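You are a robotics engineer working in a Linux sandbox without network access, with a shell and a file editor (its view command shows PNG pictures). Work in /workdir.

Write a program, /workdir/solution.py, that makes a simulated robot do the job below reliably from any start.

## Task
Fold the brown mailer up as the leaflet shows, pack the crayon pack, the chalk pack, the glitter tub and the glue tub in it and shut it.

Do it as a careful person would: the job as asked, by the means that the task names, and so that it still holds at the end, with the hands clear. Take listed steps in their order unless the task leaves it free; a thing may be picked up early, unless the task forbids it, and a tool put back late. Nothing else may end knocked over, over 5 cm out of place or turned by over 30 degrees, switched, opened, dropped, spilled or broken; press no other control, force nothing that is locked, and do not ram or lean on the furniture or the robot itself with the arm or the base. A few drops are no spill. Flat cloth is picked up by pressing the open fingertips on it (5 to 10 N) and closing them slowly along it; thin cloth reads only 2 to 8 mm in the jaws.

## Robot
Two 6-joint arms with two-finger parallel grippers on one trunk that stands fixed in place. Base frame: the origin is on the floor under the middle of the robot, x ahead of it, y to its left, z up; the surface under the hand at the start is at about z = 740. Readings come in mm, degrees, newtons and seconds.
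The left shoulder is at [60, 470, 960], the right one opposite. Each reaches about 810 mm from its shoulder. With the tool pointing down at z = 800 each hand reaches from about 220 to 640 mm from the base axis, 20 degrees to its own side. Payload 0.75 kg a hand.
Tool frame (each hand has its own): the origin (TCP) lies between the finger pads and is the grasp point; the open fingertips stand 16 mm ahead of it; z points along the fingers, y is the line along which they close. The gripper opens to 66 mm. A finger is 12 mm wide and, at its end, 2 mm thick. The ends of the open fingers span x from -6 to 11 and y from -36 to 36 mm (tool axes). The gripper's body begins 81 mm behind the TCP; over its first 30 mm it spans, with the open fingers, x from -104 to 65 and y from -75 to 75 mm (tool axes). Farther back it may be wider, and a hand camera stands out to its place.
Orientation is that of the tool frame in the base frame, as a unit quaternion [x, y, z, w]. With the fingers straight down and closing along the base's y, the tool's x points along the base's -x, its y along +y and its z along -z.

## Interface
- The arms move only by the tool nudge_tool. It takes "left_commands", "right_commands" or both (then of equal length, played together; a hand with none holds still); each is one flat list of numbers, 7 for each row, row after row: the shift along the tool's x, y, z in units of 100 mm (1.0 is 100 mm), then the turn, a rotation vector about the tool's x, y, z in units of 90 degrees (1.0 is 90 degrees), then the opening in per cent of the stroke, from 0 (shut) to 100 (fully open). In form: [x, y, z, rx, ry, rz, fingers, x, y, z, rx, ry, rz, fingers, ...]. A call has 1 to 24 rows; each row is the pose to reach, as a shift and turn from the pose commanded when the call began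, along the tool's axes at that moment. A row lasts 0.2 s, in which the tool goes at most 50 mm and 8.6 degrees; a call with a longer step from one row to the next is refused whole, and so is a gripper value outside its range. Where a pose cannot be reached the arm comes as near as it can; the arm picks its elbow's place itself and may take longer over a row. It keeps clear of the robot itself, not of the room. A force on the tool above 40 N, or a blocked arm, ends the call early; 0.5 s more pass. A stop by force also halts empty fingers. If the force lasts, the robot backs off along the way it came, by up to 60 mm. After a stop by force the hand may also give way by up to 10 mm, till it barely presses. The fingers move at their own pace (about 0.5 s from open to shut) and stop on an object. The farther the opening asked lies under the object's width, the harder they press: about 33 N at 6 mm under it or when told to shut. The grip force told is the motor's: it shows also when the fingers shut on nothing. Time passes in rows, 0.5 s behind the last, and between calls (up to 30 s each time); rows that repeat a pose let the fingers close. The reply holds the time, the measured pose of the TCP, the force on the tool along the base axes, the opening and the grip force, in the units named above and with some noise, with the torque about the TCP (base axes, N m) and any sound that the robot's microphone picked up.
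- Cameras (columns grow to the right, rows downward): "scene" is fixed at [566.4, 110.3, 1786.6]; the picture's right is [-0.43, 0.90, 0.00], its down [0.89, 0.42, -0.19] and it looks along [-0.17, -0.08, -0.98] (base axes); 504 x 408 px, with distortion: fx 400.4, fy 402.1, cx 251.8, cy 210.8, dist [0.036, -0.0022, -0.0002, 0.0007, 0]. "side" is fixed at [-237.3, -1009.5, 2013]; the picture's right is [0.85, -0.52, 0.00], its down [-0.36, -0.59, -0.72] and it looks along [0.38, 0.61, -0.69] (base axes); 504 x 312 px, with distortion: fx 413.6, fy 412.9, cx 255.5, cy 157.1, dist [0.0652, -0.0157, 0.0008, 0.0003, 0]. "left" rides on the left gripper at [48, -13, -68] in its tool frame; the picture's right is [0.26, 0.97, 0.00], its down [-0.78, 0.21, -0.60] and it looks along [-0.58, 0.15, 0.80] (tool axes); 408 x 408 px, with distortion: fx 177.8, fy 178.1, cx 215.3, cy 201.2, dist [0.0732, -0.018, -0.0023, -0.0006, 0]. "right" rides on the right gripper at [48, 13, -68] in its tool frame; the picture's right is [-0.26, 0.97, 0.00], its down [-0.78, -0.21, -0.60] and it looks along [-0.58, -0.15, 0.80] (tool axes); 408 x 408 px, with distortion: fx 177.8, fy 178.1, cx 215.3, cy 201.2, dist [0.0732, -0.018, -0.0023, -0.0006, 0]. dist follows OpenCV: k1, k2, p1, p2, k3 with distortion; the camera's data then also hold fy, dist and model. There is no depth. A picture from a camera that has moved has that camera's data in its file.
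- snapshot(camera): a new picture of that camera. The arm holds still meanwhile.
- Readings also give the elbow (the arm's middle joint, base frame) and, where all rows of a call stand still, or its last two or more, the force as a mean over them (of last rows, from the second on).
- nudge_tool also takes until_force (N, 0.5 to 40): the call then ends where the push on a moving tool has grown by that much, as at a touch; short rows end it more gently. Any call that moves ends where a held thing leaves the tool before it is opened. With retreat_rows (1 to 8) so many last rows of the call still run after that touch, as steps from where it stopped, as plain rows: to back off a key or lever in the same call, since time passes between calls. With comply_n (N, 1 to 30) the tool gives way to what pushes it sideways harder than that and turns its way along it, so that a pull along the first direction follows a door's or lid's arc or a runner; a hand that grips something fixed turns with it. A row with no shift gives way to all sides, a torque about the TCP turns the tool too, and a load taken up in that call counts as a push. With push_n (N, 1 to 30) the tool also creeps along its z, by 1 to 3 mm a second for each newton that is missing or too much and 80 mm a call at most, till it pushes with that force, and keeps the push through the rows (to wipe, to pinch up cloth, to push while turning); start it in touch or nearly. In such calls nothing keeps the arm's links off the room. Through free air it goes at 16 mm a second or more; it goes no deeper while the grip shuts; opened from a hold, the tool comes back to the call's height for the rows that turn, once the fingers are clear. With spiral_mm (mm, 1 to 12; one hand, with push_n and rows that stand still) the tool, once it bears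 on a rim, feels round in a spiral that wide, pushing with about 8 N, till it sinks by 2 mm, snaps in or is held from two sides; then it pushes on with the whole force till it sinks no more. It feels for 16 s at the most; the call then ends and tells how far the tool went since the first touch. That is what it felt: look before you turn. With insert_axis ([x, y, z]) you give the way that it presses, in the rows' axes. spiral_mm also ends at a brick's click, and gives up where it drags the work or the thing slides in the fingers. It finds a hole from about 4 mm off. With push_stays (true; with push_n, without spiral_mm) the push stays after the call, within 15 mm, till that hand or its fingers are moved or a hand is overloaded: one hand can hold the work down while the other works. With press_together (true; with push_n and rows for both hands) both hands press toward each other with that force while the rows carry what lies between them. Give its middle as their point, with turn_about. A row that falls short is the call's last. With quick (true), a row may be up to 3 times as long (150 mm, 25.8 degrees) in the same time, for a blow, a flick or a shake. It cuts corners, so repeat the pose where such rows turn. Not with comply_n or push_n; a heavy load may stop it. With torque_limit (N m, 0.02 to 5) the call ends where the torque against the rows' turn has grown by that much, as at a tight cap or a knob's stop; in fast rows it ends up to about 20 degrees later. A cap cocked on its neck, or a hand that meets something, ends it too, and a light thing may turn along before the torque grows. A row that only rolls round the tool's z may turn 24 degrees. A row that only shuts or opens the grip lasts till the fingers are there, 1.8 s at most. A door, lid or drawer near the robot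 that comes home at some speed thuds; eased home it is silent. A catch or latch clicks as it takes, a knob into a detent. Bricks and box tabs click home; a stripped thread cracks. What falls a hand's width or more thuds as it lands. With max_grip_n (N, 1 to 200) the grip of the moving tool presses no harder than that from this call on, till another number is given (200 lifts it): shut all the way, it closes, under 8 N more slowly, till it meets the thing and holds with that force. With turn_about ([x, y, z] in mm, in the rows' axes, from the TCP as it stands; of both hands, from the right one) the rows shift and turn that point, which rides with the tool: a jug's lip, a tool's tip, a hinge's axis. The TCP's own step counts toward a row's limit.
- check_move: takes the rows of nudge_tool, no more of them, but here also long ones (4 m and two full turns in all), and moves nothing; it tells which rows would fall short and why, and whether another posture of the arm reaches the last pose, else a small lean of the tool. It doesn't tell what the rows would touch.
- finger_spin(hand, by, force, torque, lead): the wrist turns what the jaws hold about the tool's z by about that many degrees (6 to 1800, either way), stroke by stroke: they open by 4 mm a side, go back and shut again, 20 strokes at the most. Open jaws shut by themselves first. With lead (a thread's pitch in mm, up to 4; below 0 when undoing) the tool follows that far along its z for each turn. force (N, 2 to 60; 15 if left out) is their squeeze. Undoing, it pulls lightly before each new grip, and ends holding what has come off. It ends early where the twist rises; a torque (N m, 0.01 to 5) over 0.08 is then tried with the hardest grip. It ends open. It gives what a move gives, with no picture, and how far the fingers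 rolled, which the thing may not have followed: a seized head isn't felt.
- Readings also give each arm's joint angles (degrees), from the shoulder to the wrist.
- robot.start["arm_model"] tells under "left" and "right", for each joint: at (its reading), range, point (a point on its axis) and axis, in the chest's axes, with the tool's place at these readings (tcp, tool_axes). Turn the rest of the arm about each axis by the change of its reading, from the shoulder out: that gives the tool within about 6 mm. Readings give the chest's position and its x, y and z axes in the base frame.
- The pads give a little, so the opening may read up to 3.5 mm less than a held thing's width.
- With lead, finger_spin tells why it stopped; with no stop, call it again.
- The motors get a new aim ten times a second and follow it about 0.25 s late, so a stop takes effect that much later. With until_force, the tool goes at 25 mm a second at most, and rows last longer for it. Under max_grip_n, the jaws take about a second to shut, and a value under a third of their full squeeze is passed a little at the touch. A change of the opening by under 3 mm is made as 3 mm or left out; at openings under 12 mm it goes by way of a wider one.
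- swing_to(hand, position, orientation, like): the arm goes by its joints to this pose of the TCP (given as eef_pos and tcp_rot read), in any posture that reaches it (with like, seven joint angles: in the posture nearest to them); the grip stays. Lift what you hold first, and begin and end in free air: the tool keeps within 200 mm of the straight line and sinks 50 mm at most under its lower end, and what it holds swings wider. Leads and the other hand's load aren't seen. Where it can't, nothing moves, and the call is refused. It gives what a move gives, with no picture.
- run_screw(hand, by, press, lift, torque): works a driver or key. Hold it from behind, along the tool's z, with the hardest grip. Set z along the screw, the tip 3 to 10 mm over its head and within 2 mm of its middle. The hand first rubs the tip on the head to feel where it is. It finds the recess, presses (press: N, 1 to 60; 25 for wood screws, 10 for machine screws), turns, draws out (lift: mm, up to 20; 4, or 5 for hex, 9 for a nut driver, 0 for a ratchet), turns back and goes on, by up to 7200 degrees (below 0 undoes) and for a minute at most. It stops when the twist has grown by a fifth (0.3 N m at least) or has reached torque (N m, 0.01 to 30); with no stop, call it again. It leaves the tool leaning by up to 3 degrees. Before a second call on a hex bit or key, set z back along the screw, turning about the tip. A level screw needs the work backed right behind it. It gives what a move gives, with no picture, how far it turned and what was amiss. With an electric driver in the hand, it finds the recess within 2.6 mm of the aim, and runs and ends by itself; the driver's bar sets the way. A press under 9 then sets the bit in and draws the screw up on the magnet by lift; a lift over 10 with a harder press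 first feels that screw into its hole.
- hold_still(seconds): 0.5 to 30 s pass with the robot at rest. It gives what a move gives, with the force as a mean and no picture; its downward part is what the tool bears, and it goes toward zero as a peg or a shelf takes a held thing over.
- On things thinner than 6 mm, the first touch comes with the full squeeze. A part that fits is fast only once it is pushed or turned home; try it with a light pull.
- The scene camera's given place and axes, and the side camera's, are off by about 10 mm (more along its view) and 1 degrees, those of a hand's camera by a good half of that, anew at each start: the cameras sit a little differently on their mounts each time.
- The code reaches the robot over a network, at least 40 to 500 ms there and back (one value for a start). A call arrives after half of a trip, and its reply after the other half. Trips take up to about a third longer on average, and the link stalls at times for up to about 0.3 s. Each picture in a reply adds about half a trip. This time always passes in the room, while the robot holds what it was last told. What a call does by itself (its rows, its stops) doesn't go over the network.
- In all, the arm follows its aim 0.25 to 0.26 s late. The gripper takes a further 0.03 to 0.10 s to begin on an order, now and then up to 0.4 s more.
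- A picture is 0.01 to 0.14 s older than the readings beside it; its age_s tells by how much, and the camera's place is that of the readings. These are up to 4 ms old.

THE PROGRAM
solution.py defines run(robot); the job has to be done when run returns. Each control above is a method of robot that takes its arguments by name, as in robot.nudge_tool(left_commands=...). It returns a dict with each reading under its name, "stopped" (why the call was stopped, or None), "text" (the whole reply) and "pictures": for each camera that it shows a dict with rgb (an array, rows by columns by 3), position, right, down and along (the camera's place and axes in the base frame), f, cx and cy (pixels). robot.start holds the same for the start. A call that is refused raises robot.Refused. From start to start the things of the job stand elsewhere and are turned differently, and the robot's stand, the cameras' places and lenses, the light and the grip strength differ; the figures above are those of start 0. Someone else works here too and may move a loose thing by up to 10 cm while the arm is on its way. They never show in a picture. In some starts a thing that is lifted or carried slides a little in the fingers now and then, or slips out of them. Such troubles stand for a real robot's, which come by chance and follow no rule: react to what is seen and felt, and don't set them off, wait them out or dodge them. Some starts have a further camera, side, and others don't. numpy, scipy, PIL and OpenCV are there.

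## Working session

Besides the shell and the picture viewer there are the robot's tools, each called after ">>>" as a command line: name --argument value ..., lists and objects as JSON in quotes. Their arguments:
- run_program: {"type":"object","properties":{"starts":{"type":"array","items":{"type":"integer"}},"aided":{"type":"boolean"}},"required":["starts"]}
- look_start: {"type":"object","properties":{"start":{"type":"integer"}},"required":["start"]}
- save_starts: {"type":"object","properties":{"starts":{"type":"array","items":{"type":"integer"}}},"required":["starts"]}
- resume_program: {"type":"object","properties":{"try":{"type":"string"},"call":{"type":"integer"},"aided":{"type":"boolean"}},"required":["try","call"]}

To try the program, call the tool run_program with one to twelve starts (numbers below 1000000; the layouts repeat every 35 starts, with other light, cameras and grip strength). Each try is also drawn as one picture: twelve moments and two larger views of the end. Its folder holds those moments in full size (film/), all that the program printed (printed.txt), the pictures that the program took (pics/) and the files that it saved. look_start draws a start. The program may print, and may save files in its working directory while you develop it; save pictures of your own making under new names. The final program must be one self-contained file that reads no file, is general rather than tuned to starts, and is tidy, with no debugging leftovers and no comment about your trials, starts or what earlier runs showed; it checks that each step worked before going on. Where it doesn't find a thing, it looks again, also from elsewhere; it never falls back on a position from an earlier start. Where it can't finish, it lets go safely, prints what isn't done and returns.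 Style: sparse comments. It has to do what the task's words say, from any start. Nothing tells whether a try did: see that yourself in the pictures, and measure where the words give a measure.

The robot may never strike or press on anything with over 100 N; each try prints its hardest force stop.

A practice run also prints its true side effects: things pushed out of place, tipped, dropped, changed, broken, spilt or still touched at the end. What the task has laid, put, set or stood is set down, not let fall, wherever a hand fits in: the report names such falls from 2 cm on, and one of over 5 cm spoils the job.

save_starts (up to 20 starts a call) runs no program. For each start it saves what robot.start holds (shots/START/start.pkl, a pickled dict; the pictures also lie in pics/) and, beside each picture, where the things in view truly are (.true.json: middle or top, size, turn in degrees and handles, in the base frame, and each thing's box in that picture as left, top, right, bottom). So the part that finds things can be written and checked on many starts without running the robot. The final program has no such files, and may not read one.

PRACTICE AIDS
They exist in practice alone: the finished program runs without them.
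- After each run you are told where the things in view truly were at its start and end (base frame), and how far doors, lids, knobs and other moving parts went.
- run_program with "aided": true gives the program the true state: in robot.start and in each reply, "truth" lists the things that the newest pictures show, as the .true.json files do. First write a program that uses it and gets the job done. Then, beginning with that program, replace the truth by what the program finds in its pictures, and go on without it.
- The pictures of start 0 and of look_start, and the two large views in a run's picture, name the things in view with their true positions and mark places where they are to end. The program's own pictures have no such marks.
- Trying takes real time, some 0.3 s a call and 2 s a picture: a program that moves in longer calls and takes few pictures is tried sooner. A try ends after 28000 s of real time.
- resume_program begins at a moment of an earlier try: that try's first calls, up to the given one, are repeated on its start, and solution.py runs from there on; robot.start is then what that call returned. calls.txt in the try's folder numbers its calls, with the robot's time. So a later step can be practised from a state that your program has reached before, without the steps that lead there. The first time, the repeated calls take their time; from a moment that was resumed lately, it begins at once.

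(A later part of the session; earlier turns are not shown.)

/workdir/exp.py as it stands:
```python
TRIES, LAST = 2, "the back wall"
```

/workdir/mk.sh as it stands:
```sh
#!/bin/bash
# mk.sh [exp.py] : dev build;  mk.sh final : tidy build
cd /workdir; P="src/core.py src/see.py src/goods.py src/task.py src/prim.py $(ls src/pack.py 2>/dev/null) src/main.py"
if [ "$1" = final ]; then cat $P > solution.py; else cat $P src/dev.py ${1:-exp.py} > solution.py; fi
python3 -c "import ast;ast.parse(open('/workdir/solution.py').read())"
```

```bash
cd /workdir && wc -l src/*.py dev.py exp.py dry.py && cat exp.py && cat mk.sh && nproc
```

```text
  358 src/core.py
  176 src/dev.py
   66 src/goods.py
   77 src/main.py
  168 src/pack.py
  538 src/prim.py
  458 src/see.py
  139 src/task.py
    1 exp.py
   86 dry.py
 2067 totalwc: dev.py: No such file or directory
```

```bash
cd /workdir && cat src/core.py src/task.py
```

```text
"""Fold a roll-end mailer, pack four things from the tray into it and shut it.

Lengths are in mm and angles in degrees. The mailer's frame has u to its right,
v from its front wall toward the lid and w up.
"""
import re
from functools import partial
from itertools import product, takewhile

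import cv2
import numpy as np
from scipy.ndimage import map_coordinates
from scipy.spatial.transform import Rotation

TABLE = 740.0
OPEN = 66.0
UP = np.array([0.0, 0.0, 1.0])
DOWN = np.diag([-1.0, 1.0, -1.0])
UPPER_ARM, FOREARM, HAND = 305.9, 300.0, 199.7
JOINT_LOW = np.array([-170, -100, 8, -170, 6, -171])
JOINT_HIGH = np.array([170, 68.5, 174, 170, 124, 171])
FRICTION_LAG = np.array([0.1, 0.62, 0.4, 0.1, 0.1, 0.1])
JOINT_STIFFNESS = np.array([69, 265, 260, 60, 115, 60.0])
NO_LOAD = np.zeros(3)


def block(*spans):
    steps = [np.linspace(a, b, int((b - a) / 24) + 2) for a, b in spans]
    return np.stack(np.meshgrid(*steps), -1).reshape(-1, 3)


BODY = np.vstack([block((-28, 28), (-75, 75), (-110, -78)), block((28, 68), (-25, 25), (-95, -68)),
                  block((-125, -28), (-22, 22), (-150, -97)), block((-35, 35), (-30, 30), (-230, -110))])
FINGER = np.array([(x, y, 16 - h) for h in range(0, 75, 12) for x in (-0.7 - 0.365 * h, 9.3 + 0.2 * h)
                   for y in (0.1 * h, np.interp(h, (0, 36, 56, 76), (2.3, 18, 25, 28)))])


class Failed(Exception):
    pass


# ---------------------------------------------------------------- geometry

def unit(v):
    v = np.asarray(v, float)
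    return v / np.linalg.norm(v)


def sin(a):
    return np.sin(np.radians(a))


def cos(a):
    return np.cos(np.radians(a))


def heading(v):
    return np.degrees(np.arctan2(v[1], v[0]))


def wrap(a, period=360):
    return (a + period / 2) % period - period / 2


def spin(vector):
    return cv2.Rodrigues(np.radians(np.asarray(vector, float)))[0]


def rot(axis, angle):
    return spin(unit(axis) * angle)


def turn_between(a, b):
    return Rotation.from_matrix(b @ a.T).as_rotvec(degrees=True)


def tool_axes(along, closing):
    z = unit(along)
    x = unit(np.cross(closing, z))
    return np.column_stack([x, np.cross(z, x), z])


def fingertip(side=0, width=0.0):
    """The end of one finger's pad (side +-1), or the point between both, in the tool frame."""
    return np.array([4.3, side * width / 2, 16.0])


def hand_points(poses, width):
    finger = FINGER + [0, width / 2, 0]
    points = np.vstack([BODY, finger, finger * [1, -1, 1]])
    return np.vstack([p + points @ axes.T for p, axes, *_ in poses])


def put(local, point, axes):
    """The tool pose that brings a point of the tool frame to a point of the room."""
    return np.asarray(point, float) - axes @ local, axes


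def backed(pose, distance):
    return (pose[0] - distance * pose[1][:, 2], *pose[1:])


# ---------------------------------------------------------------- arms

class Arm:
    """One arm. Poses are true ones: the calibration and the joints' lag are allowed for here."""

    def __init__(self, name, reply):
        self.name = name
        self.sign = -1 if name == "left" else 1
        self.shoulder = np.array([60.0, -470.0 * self.sign, 960.0])
        self.cal = np.zeros(12)
        self.mount = np.zeros(6)
        self.lag = np.column_stack([FRICTION_LAG, np.zeros(6)])
        self.lag_cov = np.array([np.diag([0.25 * b, 0.3]) ** 2 for b in FRICTION_LAG])
        self.drag = np.zeros(6)
        self.opening = OPEN
        self.read(reply)
        self.restart()

    def read(self, reply):
        get = lambda key: np.array(reply[f"{self.name}_{key}"], float)
        self.q = get("joint angles")[[0, 1, 3, 4, 5, 6]]
        self.reading = get("eef_pos"), Rotation.from_quat(get("tcp_rot")).as_matrix()
        self.force = get("wrist_force")
        self.width = float(get("grip_width"))
        self.squeeze = float(get("grip_force"))

    def restart(self):
        self.sent, self.aim, self.load, self.adrift = self.reading, self.pose, NO_LOAD, True
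        self.drag[:] = 0
        self.lag[:, 1] = 0
        self.lag_cov[:, 1, 1] += 0.25

    @property
    def pose(self):
        return self.correct(self.q, *self.reading, self.cal)

    def tip(self, side=0):
        p, axes = self.pose
        return p + axes @ fingertip(side, self.width)

    def forward(self, q):
        out = np.array([cos(q[0]), self.sign * sin(q[0]), 0])
        upper = out * sin(q[1] + 11.3) + UP * cos(q[1] + 11.3)
        fore = out * sin(q[1] + q[2]) + UP * cos(q[1] + q[2])
        pitch = spin(self.sign * fore * q[3]) @ [-out[1], out[0], 0]
        z = spin(pitch * q[4]) @ fore
        y = spin(self.sign * z * q[5]) @ pitch
        return self.shoulder + UPPER_ARM * upper + FOREARM * fore + HAND * z, tool_axes(z, y)

    def inverse(self, p, axes):
        z = axes[:, 2]
        d = p - HAND * z - self.shoulder
        span = np.linalg.norm(d)
        if not 60 < span < 603:
            return None
        corner = lambda a, b: np.degrees(np.arccos((a * a + span * span - b * b) / (2 * a * span)))
        swept = lambda a, b, about: np.degrees(np.arctan2(np.cross(a, b) @ about, a @ b))
        out = unit([d[0], d[1], 0])
        slope = np.degrees(np.arccos(d[2] / span))
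        upper, lower = slope - corner(UPPER_ARM, FOREARM) - 11.3, slope + corner(FOREARM, UPPER_ARM)
        fore = out * sin(lower) + UP * cos(lower)
        pitch = unit(np.cross(fore, z))
        return np.array([self.sign * heading(d), upper, lower - upper,
                         swept(np.cross(UP, out), pitch, self.sign * fore), swept(fore, z, pitch),
                         swept(pitch, axes[:, 1], self.sign * z)])

    def correct(self, q, p, axes, cal):
        """Where a frame on the hand truly is, given where the motors read it."""
        (p0, a0), (p1, a1), base = self.forward(q), self.forward(q + cal[:6]), spin(cal[9:])
        change = a1 @ a0.T
        return self.shoulder + cal[6:9] + base @ (p1 + change @ (p - p0) - self.shoulder), base @ change @ axes

    def solve(self, p, axes, margin=0):
        base = spin(-self.cal[9:])
        q = self.inverse(self.shoulder + base @ (p - self.shoulder - self.cal[6:9]), base @ axes)
        if q is None:
            return None
        q -= self.cal[:6]
        return q if np.all((q > JOINT_LOW + margin) & (q < JOINT_HIGH - margin)) else None

    def room(self, poses):
        """How far the worst of these poses is from a joint's limit or the robot's plate; below 0 it won't do."""
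        worst = np.inf
        for p, axes, *_ in poses:
            q = self.solve(p, axes)
            if q is None:
                return -1
            body = p + BODY @ axes.T
            plate = np.maximum(body[:, 0] - 186, body[:, 2] - 842).min()
            worst = min(worst, (q - JOINT_LOW).min(), (JOINT_HIGH - q).min(), plate)
        return worst

    def behind(self, pose, distance):
        """The pose backed off along the hand, as far as the arm gets."""
        return next((backed(pose, d) for d in range(distance, 0, -5) if self.room([backed(pose, d)]) > 0), pose)

    def loaded(self, p, axes, load, margin=-1.5):
        """The joints' aim that holds a pose while the fingertips push with a force."""
        q = self.solve(p, axes, margin)
        if q is None or not load.any():
            return q
        tips = np.array([a + b @ fingertip() for a, b in map(self.forward, q + np.vstack([np.zeros(6), 0.01 * np.eye(6)]))])
        levers = (tips[1:] - tips[0]) / 1000 / np.radians(0.01)
        return q + np.degrees(levers @ load / JOINT_STIFFNESS)

    def commands(self, rows):
        """The poses to command, each led by the joints' friction lag, so that the hand follows the rows."""
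        last, drag, out = self.loaded(*self.aim, self.load, -5), self.drag, []
        for p, axes, opening, load in rows:
            q = self.loaded(p, axes, load)
            if q is None:
                raise Failed(f"the {self.name} hand cannot reach {np.round(p)}")
            if last is not None:
                drag = np.clip(drag + (q - last) / 0.15, -1, 1)
            last = q
            out.append((*self.forward(q + self.lag[:, 0] * drag - self.lag[:, 1]), opening, drag))
        return out

    def learn_lag(self, travel):
        sent, reached = self.inverse(*self.sent), self.inverse(*self.reading)
        if sent is None or reached is None or np.abs(reached - sent).max() > 3:
            return
        for j, error in enumerate(reached - sent):
            cov, h = self.lag_cov[j], np.array([-self.drag[j], 1.0])
            cov[1, 1] += (0.05 + min(0.3, 0.0015 * travel)) ** 2
            gain = cov @ h / (h @ cov @ h + 0.1 ** 2)
            self.lag[j] += gain * (error - h @ self.lag[j])
            cov -= np.outer(gain, h @ cov)

    def polar(self, p, axes):
        d = p - HAND * axes[:, 2] - self.shoulder
        local = rot(UP, -heading(d)) @ axes
        across = np.cross(-UP, local[:, 2])
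        size = max(np.linalg.norm(across), 1e-9)
        lean = across / size * np.degrees(np.arctan2(size, -local[2, 2]))
        twist = heading((spin(-lean) @ local @ DOWN)[:, 0])
        return np.array([heading(d), np.hypot(d[0], d[1]), p[2], lean[0], lean[1], twist])

    def unpolar(self, c):
        axes = rot(UP, c[0]) @ spin([c[3], c[4], 0]) @ rot(UP, c[5]) @ DOWN
        rise, radius = c[2] - HAND * axes[2, 2] - self.shoulder[2], c[1]
        while True:
            p = self.shoulder + rot(UP, c[0]) @ [radius, 0, rise] + HAND * axes[:, 2]
            if radius < c[1] - 60 or self.solve(p, axes) is not None:
                return p, axes
            radius -= 3

    def route(self, goal, height=0, opening=None, start=None):
        """Waypoints up to a height, round the shoulder and down to the goal."""
        start, end = self.polar(*(start or self.aim)), self.polar(*goal[:2])
        above = [np.r_[c[:2], max(c[2], height), c[3:]] for c in (start, end)]
        way = []
        for a, b in ((start, above[0]), above, (above[1], end)):
            shift = np.linalg.norm(self.unpolar(b)[0] - self.unpolar(a)[0])
            swing = abs(b[0] + b[5] - a[0] - a[5]) + np.linalg.norm(b[3:5] - a[3:5])
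            n = int(np.ceil(max(shift / 36, swing / 7) - 0.01))
            way += [(*self.unpolar(a + (b - a) * i / n), opening, NO_LOAD) for i in range(1, n + 1)]
        return way[:-1] + [(*goal[:2], opening, NO_LOAD)]


def subdivide(start, way, step, turn):
    """Rows along waypoints (position, axes[, opening[, load]]); what is left out or None stays as it was."""
    p, axes, opening, load = start
    rows = []
    for waypoint in way:
        p1, axes1, opening1, load1 = (*waypoint, None, None)[:4]
        opening, load1 = opening if opening1 is None else opening1, load if load1 is None else load1
        swing = turn_between(axes, axes1)
        n = max(1, int(np.ceil(max(np.linalg.norm(p1 - p) / step, np.linalg.norm(swing) / turn,
                                   np.linalg.norm(load1 - load) / 5))))
        rows += [(p + (p1 - p) * t, spin(swing * t) @ axes, opening, load + (load1 - load) * t)
                 for t in np.arange(1, n + 1) / n]
        p, axes, load = p1, axes1, load1
    return rows


class Rig:
    def __init__(self, robot):
        self.robot = robot
        self.left, self.right = Arm("left", robot.start), Arm("right", robot.start)
        self.arms = self.left, self.right
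        self.clicks = 0

    def nudge(self, arm, order, **options):
        p0, axes0 = arm.sent
        rows = [float(x) for p, axes, opening, *_ in order
                for x in (*axes0.T @ (p - p0) / 100, *axes0.T @ turn_between(axes0, axes) / 90, 100 * opening / OPEN)]
        reply = self.robot.nudge_tool(**{f"{arm.name}_commands": rows}, **options)
        for each in self.arms:
            each.read(reply)
        self.clicks += reply["text"].count("click")
        return reply

    def anchor(self, arm):
        """Nudges count from the last command, which a stop changes: make it a known pose again. Needs free air."""
        (p, axes), q = arm.sent, arm.q
        if arm.adrift:
            arm.read(self.robot.swing_to(hand=arm.name, position=p.tolist(), like=[*q[:2], 0.0, *q[2:]],
                                         orientation=Rotation.from_matrix(axes).as_quat().tolist()))
            arm.adrift = False

    def move(self, arm, way, step=42, turn=8, hold=1, free=False, **options):
        """Play waypoints; free says that the hand touches nothing at the end."""
        rows, origin = subdivide((*arm.aim, arm.opening, arm.load), way, step, turn), arm.aim[0]
        rows += rows[-1:] * hold
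        while rows:
            order = self.within_limits(arm, rows)
            order = order[:int(np.ceil(len(order) / np.ceil(len(order) / 24)))]
            reply = self.nudge(arm, order, **options)
            slip = re.search(r"row (\d+).*left the tool", reply["stopped"] or "")
            *arm.sent, arm.opening, arm.drag, done = order[int(slip[1]) - 1 if slip else -1]
            if done:
                *arm.aim, _, arm.load = rows[done - 1]
            rows = rows[done:]
            if reply["stopped"]:
                arm.sent, arm.adrift = arm.reading, True
                self.renew(self.right if arm is self.left else self.left)
            if not slip and (reply["stopped"] or "approached as far as" in reply["text"]):
                arm.restart()
                raise Failed(f"the {arm.name} hand was stopped")
        if free:
            arm.learn_lag(np.linalg.norm(arm.aim[0] - origin))

    def renew(self, arm):
        """A stop drops the other hand's command too: give it back, so that it keeps pressing."""
        wanted, arm.sent, arm.adrift = arm.sent, arm.reading, True
        if arm.load.any():
            self.nudge(arm, subdivide((*arm.sent, arm.opening, NO_LOAD), [wanted], 20, 8))
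            arm.sent = wanted

    @staticmethod
    def within_limits(arm, rows):
        """Commands in steps that a row can take, each with the number of rows that are done by then."""
        last, out = (*arm.sent, arm.opening, NO_LOAD), []
        for done, (p, axes, opening, drag) in enumerate(arm.commands(rows)):
            pieces = subdivide(last, [(p, axes, opening)], 49, 8.5)
            out += [(*piece[:3], drag, done + (piece is pieces[-1])) for piece in pieces]
            last = p, axes, opening, NO_LOAD
        return out

    def travel(self, arm, goal, height=0, opening=None):
        self.move(arm, arm.route(goal, height, opening), hold=2, free=True)

    def arrive(self, arm, way, tolerance=0.8, step=14):
        """Move through free air and correct what the hand ends off by."""
        self.move(arm, way, step, hold=2, free=True)
        for _ in range(3):
            if np.linalg.norm(arm.pose[0] - way[-1][0]) > tolerance:
                arm.aim = arm.pose
                self.move(arm, way[-1:], hold=2, free=True)

    def grip(self, arm, opening, rows=3, force=200):
        self.move(arm, [(*arm.aim, opening)], hold=rows, max_grip_n=force)

    def let_go(self, arm, back, opening):
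        self.move(arm, [(*arm.aim, opening, NO_LOAD)] * 3 + [arm.behind(arm.aim, back)], step=25, hold=0, max_grip_n=200)


# ---------------------------------------------------------------- looking and travelling

CLEAR = 1010.0


class Job(Rig):
    def __init__(self, robot):
        super().__init__(robot)
        self.box = self.tray = self.held = None
        self.scene_mount, self.white = np.zeros(6), {}
        self.goods, self.doubts = {}, {}

    def view(self, arm=None):
        camera = arm.name if arm else "scene"
        view = View(self.robot.snapshot(camera=camera)["pictures"][camera], arm, self.white.get(camera))
        view.pose = view.placed(arm.mount, arm.cal) if arm else view.placed(self.scene_mount)
        return view

    def see(self, arm=None):
        """Find the mailer anew, and the angles of the creases that are in doubt. Returns the nearest view."""
        views = [self.view(each) for each in ([arm, None] if arm else [None])]
        for view, thing in product(views, self.goods.values()):
            view.leave_out(thing.corners(1.25))
        start = self.box.moved(dz=TABLE - self.box.z)
        fit = lambda m: match_edges(views, match_shape(views, m, self.doubts), self.doubts)
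        agreement = lambda m: np.mean([view.agreement(m) for view in views])
        box = fit(start)
        if agreement(box) < 0.92:
            box = max(box, fit(search_place(views[-1], start)), key=agreement)
        if agreement(box) < 0.75:
            raise Failed("the mailer does not look as it should")
        self.box, self.doubts = box, {} if arm else self.doubts
        return views[0]

    def expect(self, angles):
        self.box = self.box.bent(angles)

    def park(self, arm, height=0):
        self.travel(arm, (np.array([250, -600.0 * arm.sign, CLEAR]), DOWN), height, OPEN)

    def aside(self, arm):
        self.go(arm, (np.array([370, self.box.y - 300 * arm.sign, TABLE + 200]), rot(UP, 25 * arm.sign) @ DOWN))

    def go(self, arm, pose):
        """Travel by the lowest way that keeps clear of the mailer; the hand may back off along itself at each end."""
        opening, pose = (*pose, arm.opening)[2], pose[:2]
        start, best = arm.aim, (-np.inf, None)
        for height, out, into in sorted(product((0, TABLE + 110, TABLE + 190, CLEAR), (0, 70), (0, 70)),
                                        key=lambda c: max(c[0] - TABLE, 0) + c[1] + c[2]):
            between = [backed(start, out)] + arm.route(backed(pose, into), height, start=backed(start, out))
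            way = between + [pose][:into]
            if arm.room(way[1:]) >= 0:
                gap = self.box.distance(hand_points(between, max(opening, arm.opening)))
                best = max(best, (gap, way), key=lambda option: option[0])
            if best[0] >= 16:
                break
        if best[0] < 5:
            raise Failed(f"the {arm.name} hand finds no free way")
        self.move(arm, [(*w[:2], opening, NO_LOAD) for w in best[1]], hold=2, free=True)
        self.anchor(arm)

    def merit(self, arm, parts, shape={}):
        """How well a way keeps off the joints' limits, and in its first two parts the hand's body off the mailer."""
        rows = lambda parts: subdivide((*parts[0][0][:2], 0, NO_LOAD), sum(parts, []), 30, 7)
        room = arm.room(rows(parts))
        body = np.vstack([p + BODY @ axes.T for p, axes, *_ in rows(parts[:2])])
        return room - 100 if room < 0 else min(15, room, self.box.bent(shape).distance(body) - 6)

    def begin(self, arm, way, *choices, shape={}):
        """Take the choices with the most room (the last one small), go to the way's start, look, and lay it out anew."""
        before = self.box
        options = list(product(*choices))
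        if len(options) > 1:
            options = [max(options, key=lambda o: self.merit(arm, way(before, *o), shape) - abs(o[-1]) / 10)]
        self.go(arm, way(before, *options[0])[0][0])
        self.see(arm)
        if self.box.apart(before) > 14:
            raise Failed("the mailer has moved")
        return way(self.box, *options[0])

    def kept_clear(self, m):
        """The mailer, moved off the robot's stand and the tray if it would touch them."""
        points = np.vstack(m.rings())
        dx, low = max(0, 126 - points[:, 0].min()), points[points[:, 2] < TABLE + 25]
        return m.moved(dx, next((dy for dy in range(0, 200, 3) if self.tray.distance(low + [dx, dy, 0]) > 7), 0))

    def places_to(self, x, y, yaw, start=None):
        b = start or self.box
        n = int(max(abs(yaw - b.yaw) / 8, np.hypot(x - b.x, y - b.y) / 30)) + 2
        return [self.kept_clear(b.moved((x - b.x) * t, (y - b.y) * t, (yaw - b.yaw) * t)) for t in np.arange(1, n + 1) / n]

    def survey_poses(self, arm, blank):
        """Hand poses of many orientations, each where its camera shows the most of the blank."""
        start = View(self.robot.start["pictures"][arm.name])
        p, axes = Arm(arm.name, self.robot.start).reading
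        eye, look = axes.T @ (start.given[0] - p), axes.T @ start.given[1]
        edges = blank(0, 0) + SAMPLES[:, 1:3] @ blank.axes.T[:2]
        poses = []
        for twist, outward, sideways, height in ((0, 5, 0, 170), (-55, 30, 20, 110), (-105, 15, -10, 120),
                                                 (0, 40, -15, 90), (55, 10, -25, 110), (105, 30, 10, 120)):
            best = 0, None
            for x, y in product(range(290, 521, 38), np.arange(-300, 201, 50) + blank.y):
                p = np.array([x, y, TABLE + height])
                axes = rot(UP, heading(p - arm.shoulder)) @ spin([sideways, -outward, 0]) @ rot(UP, twist) @ DOWN
                if arm.solve(p, axes, 8) is None or (p - 120 * axes[:, 2])[0] < 250:
                    continue
                pose = p + axes @ eye, axes @ look
                seen = start.holds(start.project(edges, pose), 40) & ((edges - pose[0]) @ pose[1][:, 2] > 0)
                best = max(best, (seen @ (1 / np.linalg.norm(edges - pose[0], axis=1)), (p, axes)), key=lambda b: b[0])
            poses += [best[1]] * bool(best[0])
        return poses

    def survey(self):
        """Find the flat mailer and the tray, and measure the arms' and cameras' errors on the mailer."""
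        self.box = None
        for arm in self.arms:
            self.anchor(arm)
            self.park(arm, CLEAR)
        scene = self.view()
        blank, score = match_blank(scene, np.arange(-270, 90, 4), (350, 150), 400)
        if score < 0.5:
            raise Failed("the flat mailer is not to be seen")
        views = {arm: [] for arm in self.arms}
        for arm in self.arms:
            for pose in self.survey_poses(arm, blank):
                self.travel(arm, pose, TABLE + 120)
                views[arm].append(self.view(arm))
            self.park(arm)
        self.scene_mount, blank = calibrate(self.arms, scene, [v for pair in zip(*views.values()) for v in pair], blank)
        self.white = {arm.name: tuple(np.median([view.white for view in views[arm]], 0)) for arm in self.arms}
        self.white["scene"] = scene.white
        for arm in self.arms:
            arm.aim = arm.pose
        self.box, self.tray = blank, find_tray(self.view())
        self.see()
        if self.box.apart(blank) > 5:
            raise Failed("the mailer has moved")
```

```bash
cd /workdir && cat src/prim.py
```

```text
# ---------------------------------------------------------------- moving and holding the mailer

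ASKEW, LID_FAR, RIGHT_OUT, LEFT_OUT = (295, 299, -17), (328, 240, -88), (385, 215, 85), (390, 200, -88)
FLIPS = 1, -1


class Section:
    """The upright plane across a crease. Angles rise from the table outside the crease and go on over it."""

    def __init__(self, box, u, v, out, flip=-1, lean=0):
        self.origin, self.out, self.flip, self.lean = box(u, v, HALF_THICK), box.axes @ [*out, 0], flip, lean

    def way(self, angle):
        return self.out * cos(angle) + UP * sin(angle)

    def at(self, *links):
        return self.origin + sum(length * self.way(angle) for length, angle in zip(links[::2], links[1::2]))

    def push(self, down, inward=0):
        return -down * UP - inward * self.out

    def hand(self, point, angle, width=0, finger=0, load=NO_LOAD):
        """The hand pointing back along an angle, with its inner (+1) or outer (-1) fingertip at a point."""
        axes = tool_axes(-self.way(angle), self.way(angle + 90) * self.flip) @ spin([0, self.lean, 0])
        point = point + 4 * sin(abs(self.lean)) * self.way(angle)
        return (*put(fingertip(finger * self.flip, width), point, axes), width, load)


def need(condition, problem):
    if not condition:
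        raise Failed(problem)


def camera_down(along, closing):
    axes = tool_axes(along, closing)
    return axes if axes[2, 0] < 0 else axes @ spin([0, 0, 180])


def pinch_card(job, arm):
    job.grip(arm, 0)
    need(arm.width > 1, "the fingers missed the card")


def carry(job, station):
    """Slide the flat blank toward a station, as far as the arm gets, with two fingertips set in its slots."""
    arm = job.left

    def at(m, w, side, lean, load=NO_LOAD):
        axes = camera_down(-UP * cos(lean) - m.u * sin(lean), m.v)
        return (*put(np.array([8.0, 0, 16.5]), m(95 * side, 0, w), axes), None, load)

    def reachable(m, hold):
        places = [m] + job.places_to(*station[:2], m.yaw, m)
        places += job.places_to(*station, places[-1])
        return list(takewhile(lambda each: arm.room([at(each, w, *hold) for w in (0, 60)]) > 4, places))

    for _ in range(4):
        hold = max(product((1, -1), (20, -20)), key=lambda hold: len(reachable(job.box, hold)))
        job.begin(arm, lambda m: [[(*at(m, 60, *hold)[:2], OPEN)]])
        job.arrive(arm, [at(job.box, 8, *hold)])
        job.move(arm, [at(job.box, 0.5, *hold, -4 * UP)], step=3)
        job.grip(arm, 20, rows=2, force=12)
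        places = reachable(job.box, hold) if arm.width > 35 else []
        if places:
            job.move(arm, [at(m, 1, *hold, -2 * UP) for m in places], step=20, turn=6, hold=2)
            job.box = places[-1]
        job.grip(arm, 46, rows=2)
        job.move(arm, [(arm.aim[0] + 60 * UP, arm.aim[1], None, NO_LOAD)])
        if places:
            return
    raise Failed("the fingertips did not enter the slots")


def haul(job, station, lift):
    """Move the mailer by what the left hand holds of it."""
    arm, places = job.left, job.places_to(*station)
    p, axes = job.box.local(arm.aim[0]), job.box.axes.T @ arm.aim[1]
    way = [(m(*p) + lift * UP, m.axes @ axes, None, NO_LOAD) for m in [job.box] + places]
    job.move(arm, way + [(places[-1](*p), way[-1][1])], step=25, turn=7, hold=2)
    job.box = places[-1]


def take_front(job, u, angle, places=(), *choices):
    """Take the front wall by its faces and stand it at an angle."""
    def way(m, flip, lean):
        s, *onward = (Section(each, u, -61.5, (0, -1), flip, lean) for each in [m, *places])
        held = [each.hand(each.at(36, angle), angle + 1) for each in [s, *onward]]
        return [s.hand(s.at(r, m.angles["front"]), 85, 50) for r in (95, 38)], held[:1], held[1:]

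    into, held, _ = job.begin(job.left, way, *choices)
    job.move(job.left, into, step=22, free=True)
    job.move(job.left, held, step=4, hold=3, max_grip_n=200)
    need(job.left.width > 1, "the fingers missed the front wall")


def bring(job, station):
    """Make sure that the mailer stands at a station."""
    for _ in range(4):
        if job.box.apart(job.kept_clear(Mailer(*station, job.box.angles))) < 22:
            return
        release(job)
        if job.box.angles["front"] < 55:
            carry(job, station)
        else:
            take_front(job, 0, 88, job.places_to(*station), FLIPS, (0, 15, -15, 30, -30))
            haul(job, station, 2)
            job.let_go(job.left, 60, 44)
        job.see(job.left)
    raise Failed("the mailer could not be moved into reach")


def release(job):
    if job.held:
        p, axes = job.right.aim
        job.held = None
        job.move(job.right, [(p, axes, None, NO_LOAD), (p + 15 * UP, axes), backed((p + 15 * UP, axes), 110)], step=30, hold=0)
        job.aside(job.right)


def bear_on(job, way, force, *choices):
    """The right hand comes in by a way and presses down at its end."""
    into, down = job.begin(job.right, way, *choices)
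    job.held = "touch"
    job.arrive(job.right, into[1:], 1.5)
    job.move(job.right, down + [(*down[-1][:2], None, -force * UP)], step=3)


def pin(job, side):
    """Hold a flat side flap down."""
    def way(m, lean):
        axes = camera_down(-UP * cos(lean) - side * m.u * sin(lean), m.v)
        at = lambda w: (*put(np.array([9.3, 0, 16]), m(side * 150, -6, w), axes), 60)
        return [backed(at(30), 25), at(9)], [at(2)]

    if job.held != "pin":
        release(job)
        bear_on(job, way, 14, (42, 46))
        job.held = "pin"


def prop(job):
    """Hold the left flap down with one finger while the other stands the back wall up by its flat ear."""
    def at(m, wall, w):
        along = -UP * cos(43) + m.u * sin(43)
        axes = rot(along, 16) @ camera_down(along, m.v)
        rear, depth = np.sign(axes[:, 1] @ m.v), np.arange(75)
        p = put(np.array([9.3, -rear * OPEN / 2, 16]), m(-137, 0, w), axes)[0]
        u, v, h = m.local(p + np.column_stack([-0.7 - 0.365 * depth, rear * (OPEN / 2 + 0.1 * depth), 16 - depth]) @ axes.T).T
        return p - m.v * (v - 63 - h / np.tan(np.radians(wall)))[(h < 60) & (abs(u) < 155)].min(), axes, OPEN

    def way(m):
        behind = at(m, m.angles["back"] - 9, 9)
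        return [backed(behind, 80), behind, at(m, 91, 8)], [at(m, 91, 2)]

    if job.held != "prop":
        take_front(job, 20, 92, (), (-1,), (0,))
        job.move(job.left, [(*job.left.aim, 0, -8 * UP)], hold=0)
        if job.held:
            job.let_go(job.right, 80, job.right.opening)
        bear_on(job, way, 18)
        job.held = "prop"
        job.let_go(job.left, 60, 44)
        job.expect({"back": 87})


def saddle(job):
    """Lay the open fingers across the front right corner: one on the front wall's edge, one on the side wall."""
    def way(m, slope, swivel):
        c, s = cos(45 + swivel), sin(45 + swivel)
        axes = camera_down((m.v * s - m.u * c) * cos(slope) - UP * sin(slope), m.u * s + m.v * c)
        at = lambda w: (*put(np.array([12.3, 0, 1]), m(101 - 34 * s, -61.5 + 34 * c, w), axes), OPEN)
        return [at(105), at(70)], [at(64)]

    if job.held != "saddle":
        release(job)
        job.aside(job.left)
        bear_on(job, way, 16, (21, 27), (0, -10, 10))
        job.held = "saddle"


# ---------------------------------------------------------------- flaps that lie on the table

def flap_section(m, name, offset=0):
    _, (u, v), out, outline = PANELS[name]
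    s = Section(m, u + offset * abs(out[1]), v + offset * abs(out[0]), out, 1 if name == "front" else -1)
    return s, np.max((np.array(outline) - (u, v)) @ out)


def prise(job, name, grip, tilt, offset=0):
    """Press one fingertip down beyond a flap's crease, pinch its edge with the other and tilt the hand."""
    arm = job.left
    notch, gap = (11, 5) if name == "front" else (0, 2.5)
    inside = OPEN - gap + notch - flap_section(job.box, name)[1]

    def hand(m, d, w, tilt, width, down=0, inward=0):
        s = flap_section(m, name, offset)[0]
        return s.hand(s.at(-d, 0, w, 90), 88.1 + tilt, width, 1, s.push(down, inward))

    for attempt in range(4):
        if job.box.angles[name] >= 10:
            return
        job.begin(arm, lambda m: [[hand(m, inside, 70, 0, OPEN)]])
        if job.box.angles[name] >= 10:
            return
        m, force, job.doubts = job.box, min(28, 16 + grip + attempt), {name: (0, 35)}
        s = flap_section(m, name, offset)[0]
        job.arrive(arm, [hand(m, inside, 7, 0, OPEN)])
        job.move(arm, [hand(m, inside, 1.5, 0, OPEN), hand(m, inside, 1.5, 0, OPEN, 14, 2)], step=3, hold=2)
        down, narrow = 14 + force - arm.force[2], OPEN - gap - 10 - tilt / 8
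        job.move(arm, [hand(m, inside, 1.5, 0, OPEN, down, 0.09 * force)], hold=0)
        job.grip(arm, narrow, rows=6, force=grip + attempt)
        width, pivot = arm.width, (s.origin - arm.tip(s.flip)) @ s.out
        way = [hand(m, pivot, 1.5, t, width, down, 0.2 * force) for t in np.linspace(0, tilt, 8)]
        job.move(arm, [(p, axes, narrow, load) for p, axes, _, load in way], step=20, hold=0)
        width = min(OPEN, arm.width + 7)
        eased = hand(m, pivot, 1.5, tilt - 8, width)
        job.move(arm, [hand(m, pivot, 1.5, tilt - 8, width, down / 2), eased, backed(eased, 25), hand(m, pivot - 10, 75, 10, width)],
                 step=14, turn=7, max_grip_n=200)
        job.expect({name: 14})
        job.see(arm)
    need(job.box.angles[name] >= 10, "a flap could not be prised up")


def take_flap(job, name, offset=0):
    """Slide a finger under a raised flap and take it by its faces, at 40 degrees. Returns how far from the crease."""
    arm, angle = job.left, job.box.angles[name]
    length = flap_section(job.box, name)[1]
    depth = min(length * sin(angle) - 3.5, 17)
    r = length - 1.4 * depth - 2

    def way(m):
        s = flap_section(m, name, offset)[0]
        low = lambda d, w: s.hand(s.at(length * cos(angle) - d, 0, w, 90), 44, 30, -1)
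        if angle > 30:
            at = lambda r: s.hand(s.at(r, angle), max(angle, 44), 36)
            return [at(length + 45), at(length + 12)], [at(r)], [s.hand(s.at(r, 40), 44)]
        return ([backed(low(-14, 12), 35), low(-14, 12)], [low(-6, 0.5), low(depth, 0.5)],
                [s.hand(s.at(r, angle + 8), 44, 12), s.hand(s.at(r, 40), 44)])

    near, under, close = job.begin(arm, way)
    job.arrive(arm, near[1:])
    job.move(arm, under, step=6)
    job.move(arm, close, step=3, hold=3, max_grip_n=200)
    need(arm.width > 1, "the fingers missed a flap")
    return r


def swing(s, r, start, end, force):
    """Turn a held flap round its crease, pressing down so that the mailer stays on the table."""
    angles = np.linspace(start, end, int(abs(end - start) / 7) + 2)
    return [s.hand(s.at(r, a), a + 3, 0, 0, s.push(down, 0.28 * down))
            for a, down in zip(angles, force * np.interp(angles, (40, 65, 90), (0.2, 0.35, 1)))]


def fold_front(job):
    arm = job.left
    bring(job, ASKEW)
    prise(job, "front", 10, 40)
    bring(job, ASKEW)
    r = take_flap(job, "front", 45)
    s, job.doubts = flap_section(job.box, "front", 45)[0], {"front": (10, 90)}
    job.move(arm, swing(s, r, 42, 78, 7) + swing(s, r, 75, 42, 0), hold=0)
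    job.move(arm, [s.hand(s.at(d, 40), 44, width) for d, width in ((r, 18), (r, 18), (25, 18), (25, 0))], step=6, hold=3)
    again = swing(s, 25, 140, 140, 7) + swing(s, 25, 133, 100, 3) + swing(s, 25, 107, 140, 7)
    job.move(arm, swing(s, 25, 42, 140, 7) + 5 * again + again[-1:] * 3 + swing(s, 25, 133, 84, 0), hold=0)
    job.let_go(arm, 80, 36)
    job.expect({"front": 80})
    job.see(arm)
    need(job.box.angles["front"] > 70, "the front wall sprang back")


def lift_tuck(job):
    arm = job.left
    bring(job, ASKEW)
    prise(job, "tuck", 14, 46)
    r, job.doubts = take_flap(job, "tuck"), {"tuck": (10, 90)}
    job.move(arm, swing(flap_section(job.box, "tuck")[0], r, 42, 80, 3))
    job.expect({"tuck": 80})
    haul(job, LID_FAR, 5)
    s = flap_section(job.box, "tuck")[0]
    job.move(arm, swing(s, r, 84, 125, 5) + swing(s, r, 118, 80, 0), hold=0)
    job.let_go(arm, 60, 40)
    job.expect({"tuck": 62})
    job.see(arm)
    need(job.box.angles["tuck"] > 50, "the tuck flap sprang back")


def fold_back(job):
    """Raise the back wall by the tuck flap, with the lid as a lever, and work its crease."""
    def way(m):
        s, back = Section(m, 0, 61.5, (0, 1)), m.angles["back"]
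        hand = lambda a, h, force=0: s.hand(s.at(183, a, 36, h, -1.5 * bool(force), 90), h + 3, 0, 0, s.push(force))
        lid = back + m.angles["lid"]
        tuck = max(84, lid + m.angles["tuck"])
        into = [s.hand(s.at(63.1, back, 119.7, lid, r, tuck), tuck + 3, 56) for r in (80, 36)]
        up = [hand(a, np.interp(a, (0, 60, 98), (80, 84, 96))) for a in range(int(lid) + 7, 92, 7)] + [hand(98, 96, 8)]
        over = [hand(a, np.interp(a, (98, 152), (96, 138)), np.interp(a, (98, 120, 150), (8, 5, 3))) for a in range(104, 153, 6)]
        over += (over[-1:] + over[-2:1:-1] + over[3:]) * 4 + over[-1:] * 3
        return into, up, over + [hand(a, np.interp(a, (80, 152), (90, 138))) for a in range(144, 79, -8)]

    arm = job.left
    bring(job, LID_FAR)
    prise(job, ("inner", -1), 11, 42)
    bring(job, LID_FAR)
    pin(job, 1)
    into, up, over = job.begin(arm, way)
    job.move(arm, into, step=22, hold=2, free=True)
    pinch_card(job, arm)
    job.doubts = {"back": (0, 90), "lid": (-20, 30), "tuck": (-10, 70)}
    job.move(arm, up, step=25, hold=0)
    release(job)
    job.move(arm, over, step=28, hold=0)
    job.expect({"back": 74, "lid": 7, "tuck": 10})
    job.let_go(arm, 45, 30)
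    job.see(arm)
    need(job.box.angles["back"] > 60, "the back wall sprang back")


# ---------------------------------------------------------------- flaps that stand free

def crease(m, name):
    """A flap's crease: a point on it, the flap's way out at an angle, and the way along the crease."""
    parent, (u, v), (du, dv), _ = PANELS[name]
    axes = m.frames()[0][NAMES.index(parent)]
    return m.point(parent, u, v), lambda a: axes @ [du * cos(a), dv * cos(a), sin(a)], axes @ [abs(dv), abs(du), 0]


def push_ear(job, name):
    """Reach behind an ear on the right side with shut fingers and push it round its crease."""
    def way(m, flip, swivel):
        s = Section(m, 103.3, 0, (cos(swivel), sin(swivel)), flip)
        origin, out, axis = crease(m, name)
        origin = origin + axis * (86.5 if name[0] == "back ear" else -86.5)
        hand = lambda a, off=6.5, force=0: s.hand(origin + 38 * out(a) - off * out(a + 90), np.interp(a, (0, 60), (38, 42)),
                                                  0, 0, force * out(a + 90))
        now = max(0, m.angles[name] - 10)
        fold = [hand(a, force=1.5) for a in np.linspace(now, 140, 12)]
        return ([backed(hand(now, 26), 50), hand(now, 26)],
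                fold + fold[-1:] * 3 + [hand(a) for a in np.linspace(125, 72, 4)] + [backed(hand(72), 60)])

    into, fold = job.begin(job.left, way, FLIPS, (0, 10, -10, 20, -20, 30, -30))
    job.move(job.left, into[1:] + fold, step=16, hold=0)
    job.expect({name: 70})


def swivel(job, name, along, tilts, r, most):
    """Take a flap by its faces, turn it round its crease and bring it back to where it will rest."""
    rest = 0.6 * (most - 15)

    def way(m, tilt, flip):
        origin, out, axis = crease(m, name)

        def hand(a, width=0):
            axes = tool_axes(-out(a) * cos(tilt) - axis * sin(tilt), out(a + 90) * flip)
            return (*put(fingertip(), origin + along * axis + r * out(a), axes), width)
        now = m.angles[name]
        return ([backed(hand(now, 56), 60), hand(now, 56)],
                [hand(a) for a in np.linspace(now, most, 12)] + [hand(most)] * 2 + [hand(a) for a in np.linspace(most, rest + 6, 6)])

    into, fold = job.begin(job.left, way, tilts, FLIPS, shape={name: 90})
    job.move(job.left, into[1:], step=20, free=True)
    pinch_card(job, job.left)
    job.doubts = {name: (0, 90)}
    job.move(job.left, fold, step=30, hold=0)
    job.expect({name: rest})
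    job.let_go(job.left, 60, 30)


def squeeze(job, name, along, tilts, r, lead=0):
    """Push a flap round its crease with one open finger, then squeeze it against the panel that it hangs on."""
    def way(m, tilt, flip, turn):
        origin, out, axis = crease(m, name)
        now, wide = m.angles[name], min(OPEN, r + 23)
        axes = tool_axes(-out(turn) * cos(tilt) - axis * sin(tilt), out(turn + 90) * flip)

        def hand(a, width, off=2, ahead=0):
            point = origin + along * axis + r * out(a) - off * out(a + 90) + ahead * out(90)
            return (*put(fingertip(flip, width), point, axes), width)
        snug = lambda a: r * sin(a) - 2 * cos(a) + 1.5
        fold = [hand(a, wide, np.interp(a - now, (0, 30), (12, 2)), lead * np.interp(a, (now + 8, now + 22, 110, 120), (0, 1, 1, 0.5)))
                for a in np.linspace(now, 120, 9)]
        close = [hand(a, snug(a) + np.interp(a, (120, 150), (20, 0))) for a in np.linspace(130, 168, 5)]
        leave = [hand(a, min(wide, snug(a) + 2 + (168 - a) / 3)) for a in np.linspace(153, 75, 5)]
        return ([backed(hand(now, wide, 30), 45), hand(now, wide, 30)] + fold,
                close + [(*close[-1][:2], 0)], leave + [backed(leave[-1], 60)])

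    arm = job.left
    fold, close, leave = job.begin(arm, way, tilts, FLIPS, (0, 10, -10), shape={name: 90})
    job.move(arm, fold[1:], step=12, hold=0, max_grip_n=10)
    job.move(arm, close, step=16, hold=5)
    width = arm.width
    job.move(arm, leave, step=16, hold=0, max_grip_n=200)
    need(4 < width < 12, "a flap slipped out of the squeeze")
    job.expect({name: 95})


def fold_wing(job, side, most, tilts):
    name = "wing", side
    if job.box.angles[name] < 45:
        swivel(job, name, 170, tilts, 32, most)
    squeeze(job, name, 178, (0, 15, 30), 30, 6)


def lean_lid(job):
    """Push the lid back till it stays out of the way."""
    def way(m, flip, lean):
        s, now = Section(m, -35, 61.5, (0, 1), flip, lean), m.angles["lid"]
        hand = lambda a, off=4: s.hand(s.at(63, 90, 70, 90 + a, off, 180 + a), np.interp(a, (-72, 10), (100, 150)))
        return [hand(now, 25)], [hand(a) for a in (*np.linspace(now, -72, 9), -72, -72, *np.linspace(-72, -20, 5))]

    push, job.doubts = job.begin(job.left, way, FLIPS, (0, 20, -20), shape={"lid": -80})[1], {"lid": (-45, 10)}
    job.move(job.left, push, step=20, hold=0)
    job.expect({"lid": -28})


# ---------------------------------------------------------------- the rolled side walls

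def raise_side(job, side, offset):
    """From a hold on the inner wall: on to the narrow strip beyond it, round the strip's crease and up with the outer wall."""
    arm = job.left
    prise(job, ("inner", side), 11, 42, -10)
    r = take_flap(job, ("inner", side), offset)
    s = Section(job.box, side * 103.3, offset, (side, 0))
    deep = lambda d: s.hand(s.at(66.4, 22, d, 44), 47, 13)
    turn = lambda a, b: s.hand(s.at(63, a, 3.4, a + b), a + b + 8)
    job.arrive(arm, [s.hand(s.at(69.8, a, r, 44), 47) for a in (0, 8, 15, 22)] + [deep(r + 3), deep(r + 3), deep(0)], step=8)
    job.grip(arm, 0, rows=4)
    job.move(arm, [turn(a, b) for a, b in zip(np.linspace(22, 14, 10), np.linspace(20, 88, 10))]
             + [turn(a, np.interp(a, (14, 85), (88, 45))) for a in np.linspace(14, 85, 11)]
             + [turn(a, 42) for a in np.linspace(77, 45, 5)], step=14, hold=0)
    job.expect({("outer", side): 46, ("top", side): 41, ("inner", side): 13})
    job.let_go(arm, 75, 30)


def roll_way(m, side, clamp):
    """The fingers across the side wall's corner: one holds the outer wall up, the other turns the inner wall down."""
    s = Section(m, 103.3 * side, -43 if clamp > 3 else -30, (side, 0))
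    low = lambda outer: s.at(46, outer, 2, outer - 90)

    def push(outer, tilt, width, force, swung=0):
        p, axes, *rest = s.hand(low(outer), tilt, width, -1, s.push(force / 6, force))
        turn = rot(UP, -25 * side * swung) @ rot(s.way(tilt), 70 * side * swung)
        return (low(outer) + turn @ (p - low(outer)), turn @ axes, *rest)

    def astride(inner):
        deeper = np.interp(inner, (115, 142), (0, 1))
        tip = s.at(63, 90, 6.8, np.interp(inner, (50, 120), (130, 178)), 22 + 33 * deeper, 90 + inner, 1.5, inner)
        across = tip - low(89)
        tilt = np.degrees(np.arctan2(-across @ s.out, across[2])) * (1 - deeper) + 97 * deeper
        width = min(OPEN, (low(90) - tip) @ s.out / sin(tilt))
        load = s.push(np.interp(inner, (115, 145, 160, 168), (1, 5, 4, 0)), np.interp(inner, (110, 140), (clamp, 1)))
        return s.hand(tip + 16 * deeper * side * np.cross(UP, s.out), tilt, width, 1, load)

    rise = [s.hand(s.at(out, 0, w, 90), 42, 0, -1) for out, w in ((120, 45), (78, 9), (50, 9))]
    rise += [push(a, np.interp(a, (40, 78), (42, 24)), 0, max(0, a - 40) / 24) for a in (30, 42, 54, 66, 78)]
    rise += [push(78, 24, width, 1.6) for width in (20, 40, 64)]
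    if clamp > 3:
        # The free finger stands the front wall up; the outer wall, pressed on its edge, then keeps it there.
        turns = np.linspace(0, 1, 9)
        rise += [push(84, 24 + 18 * t, 64, 1.8, t) for t in turns] + [push(86, 42, w, 1.8, 1) for w in (52, 42, 34, 27, 27, 27)]
        rise += [push(89, 42, w, clamp, 1) for w in (26, 26, 26, 45, 64)] + [push(89, 30 + 12 * t, 64, clamp, t) for t in turns[::-1]]
    else:
        rise += [push(88, 30, 64, clamp)]
    down = [astride(b) for b in (*range(60, 111, 10), *range(115, 151, 5), 156, 162, 162, 168, 168, 168, 173, 173, 173, 177.5)]
    return rise, down[:7], down[7:]


def roll_side(job, side, clamp):
    arm = job.left
    for part in job.begin(arm, lambda m: roll_way(m, side, clamp)):
        job.move(arm, part, step=6, hold=2, max_grip_n=200)
    width = arm.width
    job.let_go(arm, 80, 30)
    need(5 < width < 16, "a side wall did not roll")
    job.expect({("outer", side): 90, ("top", side): 80, ("inner", side): 100, ("front ear", side): 90, ("back ear", side): 90,
                "front": 88, "back": 88})


def lock_side(job, side):
    """Pinch the double wall and rock the hand, which draws the tabs into their slots; then press the wall home."""
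    def pinch(m, flip, lean):
        s = Section(m, 99.5 * side, -28, (side, 0), flip, lean)
        at = lambda a, opening, down=0: (*s.hand(s.at(24, 90), a, 9)[:2], opening, s.push(down))
        return ([s.hand(s.at(100, 90), 92, 40), s.hand(s.at(24, 90), 85, 40)],
                [at(85, 14)] * 2 + [at(85, 0)] * 6 + [at(92, 0, 6)] * 3 + [at(98, 0, 6)] * 3 + [at(98, 14)])

    def press(m, flip, lean):
        axes = tool_axes(m.v * sin(lean) - UP * cos(lean), m.v * flip)
        at = lambda w, force=0: (*put(fingertip(), m(97 * side, -30, w), axes), 0, -force * UP)
        return [at(105), at(72)], [at(66)] + [at(66, 18)] * 4 + [at(66)], [at(105)]

    arm, clicks = job.left, job.clicks
    into, rock = job.begin(arm, pinch, FLIPS, (0, 8, -8))
    job.arrive(arm, into[1:], 1.5, step=20)
    for _ in range(3):
        job.move(arm, rock, turn=3, hold=2, max_grip_n=200)
        if job.clicks > clicks:
            break
    job.let_go(arm, 80, 36)
    above, down, away = job.begin(arm, press, FLIPS, (0, 8))
    job.arrive(arm, above[1:])
    job.move(arm, down, step=3, hold=0)
    job.move(arm, away, hold=0)
    job.expect({("top", side): 90, ("inner", side): 90, "front": 90, "back": 90})


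# ---------------------------------------------------------------- the lid

def shut_way(m, flip, lean, width=38):
    """One fingertip behind the lid and one bending the tuck flap in till it has entered; then both on the lid."""
    s = Section(m, -8, 61.5, (0, 1), flip, lean)
    hand = lambda a, r, h, off=1.5, width=width: s.hand(s.at(63.1, 90, r, 90 + a, off, a), h, width, -1)
    now, rest = m.angles["lid"], m.angles["tuck"]

    def astride(a, off=1.5):
        h, tuck = np.interp(a, (-25, 10, 66), (78, 70, 124)), np.interp(a, (now, 10, 52), (rest, rest + 12, 118))
        r = 119.7 - width * sin(90 + a - h) + (1.5 + (width * cos(90 + a - h) - 1.5) * cos(tuck)) / sin(tuck)
        return hand(a, min(r, 112), h, off)
    home = ((72, 88, 110, 38), (74, 90, 90, 38), (76, 92, 72, 38), (80, 92, 76, 14), (85, 92, 82, 14), (90, 92, 89, 14))
    return ([backed(astride(now, 20), 50), backed(astride(now, 16), 12), astride(now, 8)], [astride(a) for a in np.linspace(now, 71, 14)],
            [hand(a, r, h, 1.5, w) for a, r, h, w in home])


def shut(job):
    arm = job.left
    bring(job, LEFT_OUT)
    release(job)
    into, down, home = job.begin(arm, shut_way, FLIPS, (0, 15, -15, 30, -30), shape={"lid": 90, "tuck": 90})
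    job.arrive(arm, into[1:])
    job.doubts = {"lid": (-30, 90)}
    job.move(arm, down + home, step=8)
    job.move(arm, [(*arm.aim, None, -10 * UP)] * 4 + [(*arm.aim, None, NO_LOAD)])
    job.expect({"lid": 90, "tuck": 90})
    job.move(arm, [(arm.aim[0] + 90 * UP, arm.aim[1])], step=15)
    job.see(arm)
    need(job.box.angles["lid"] > 84, "the lid sprang open")
```

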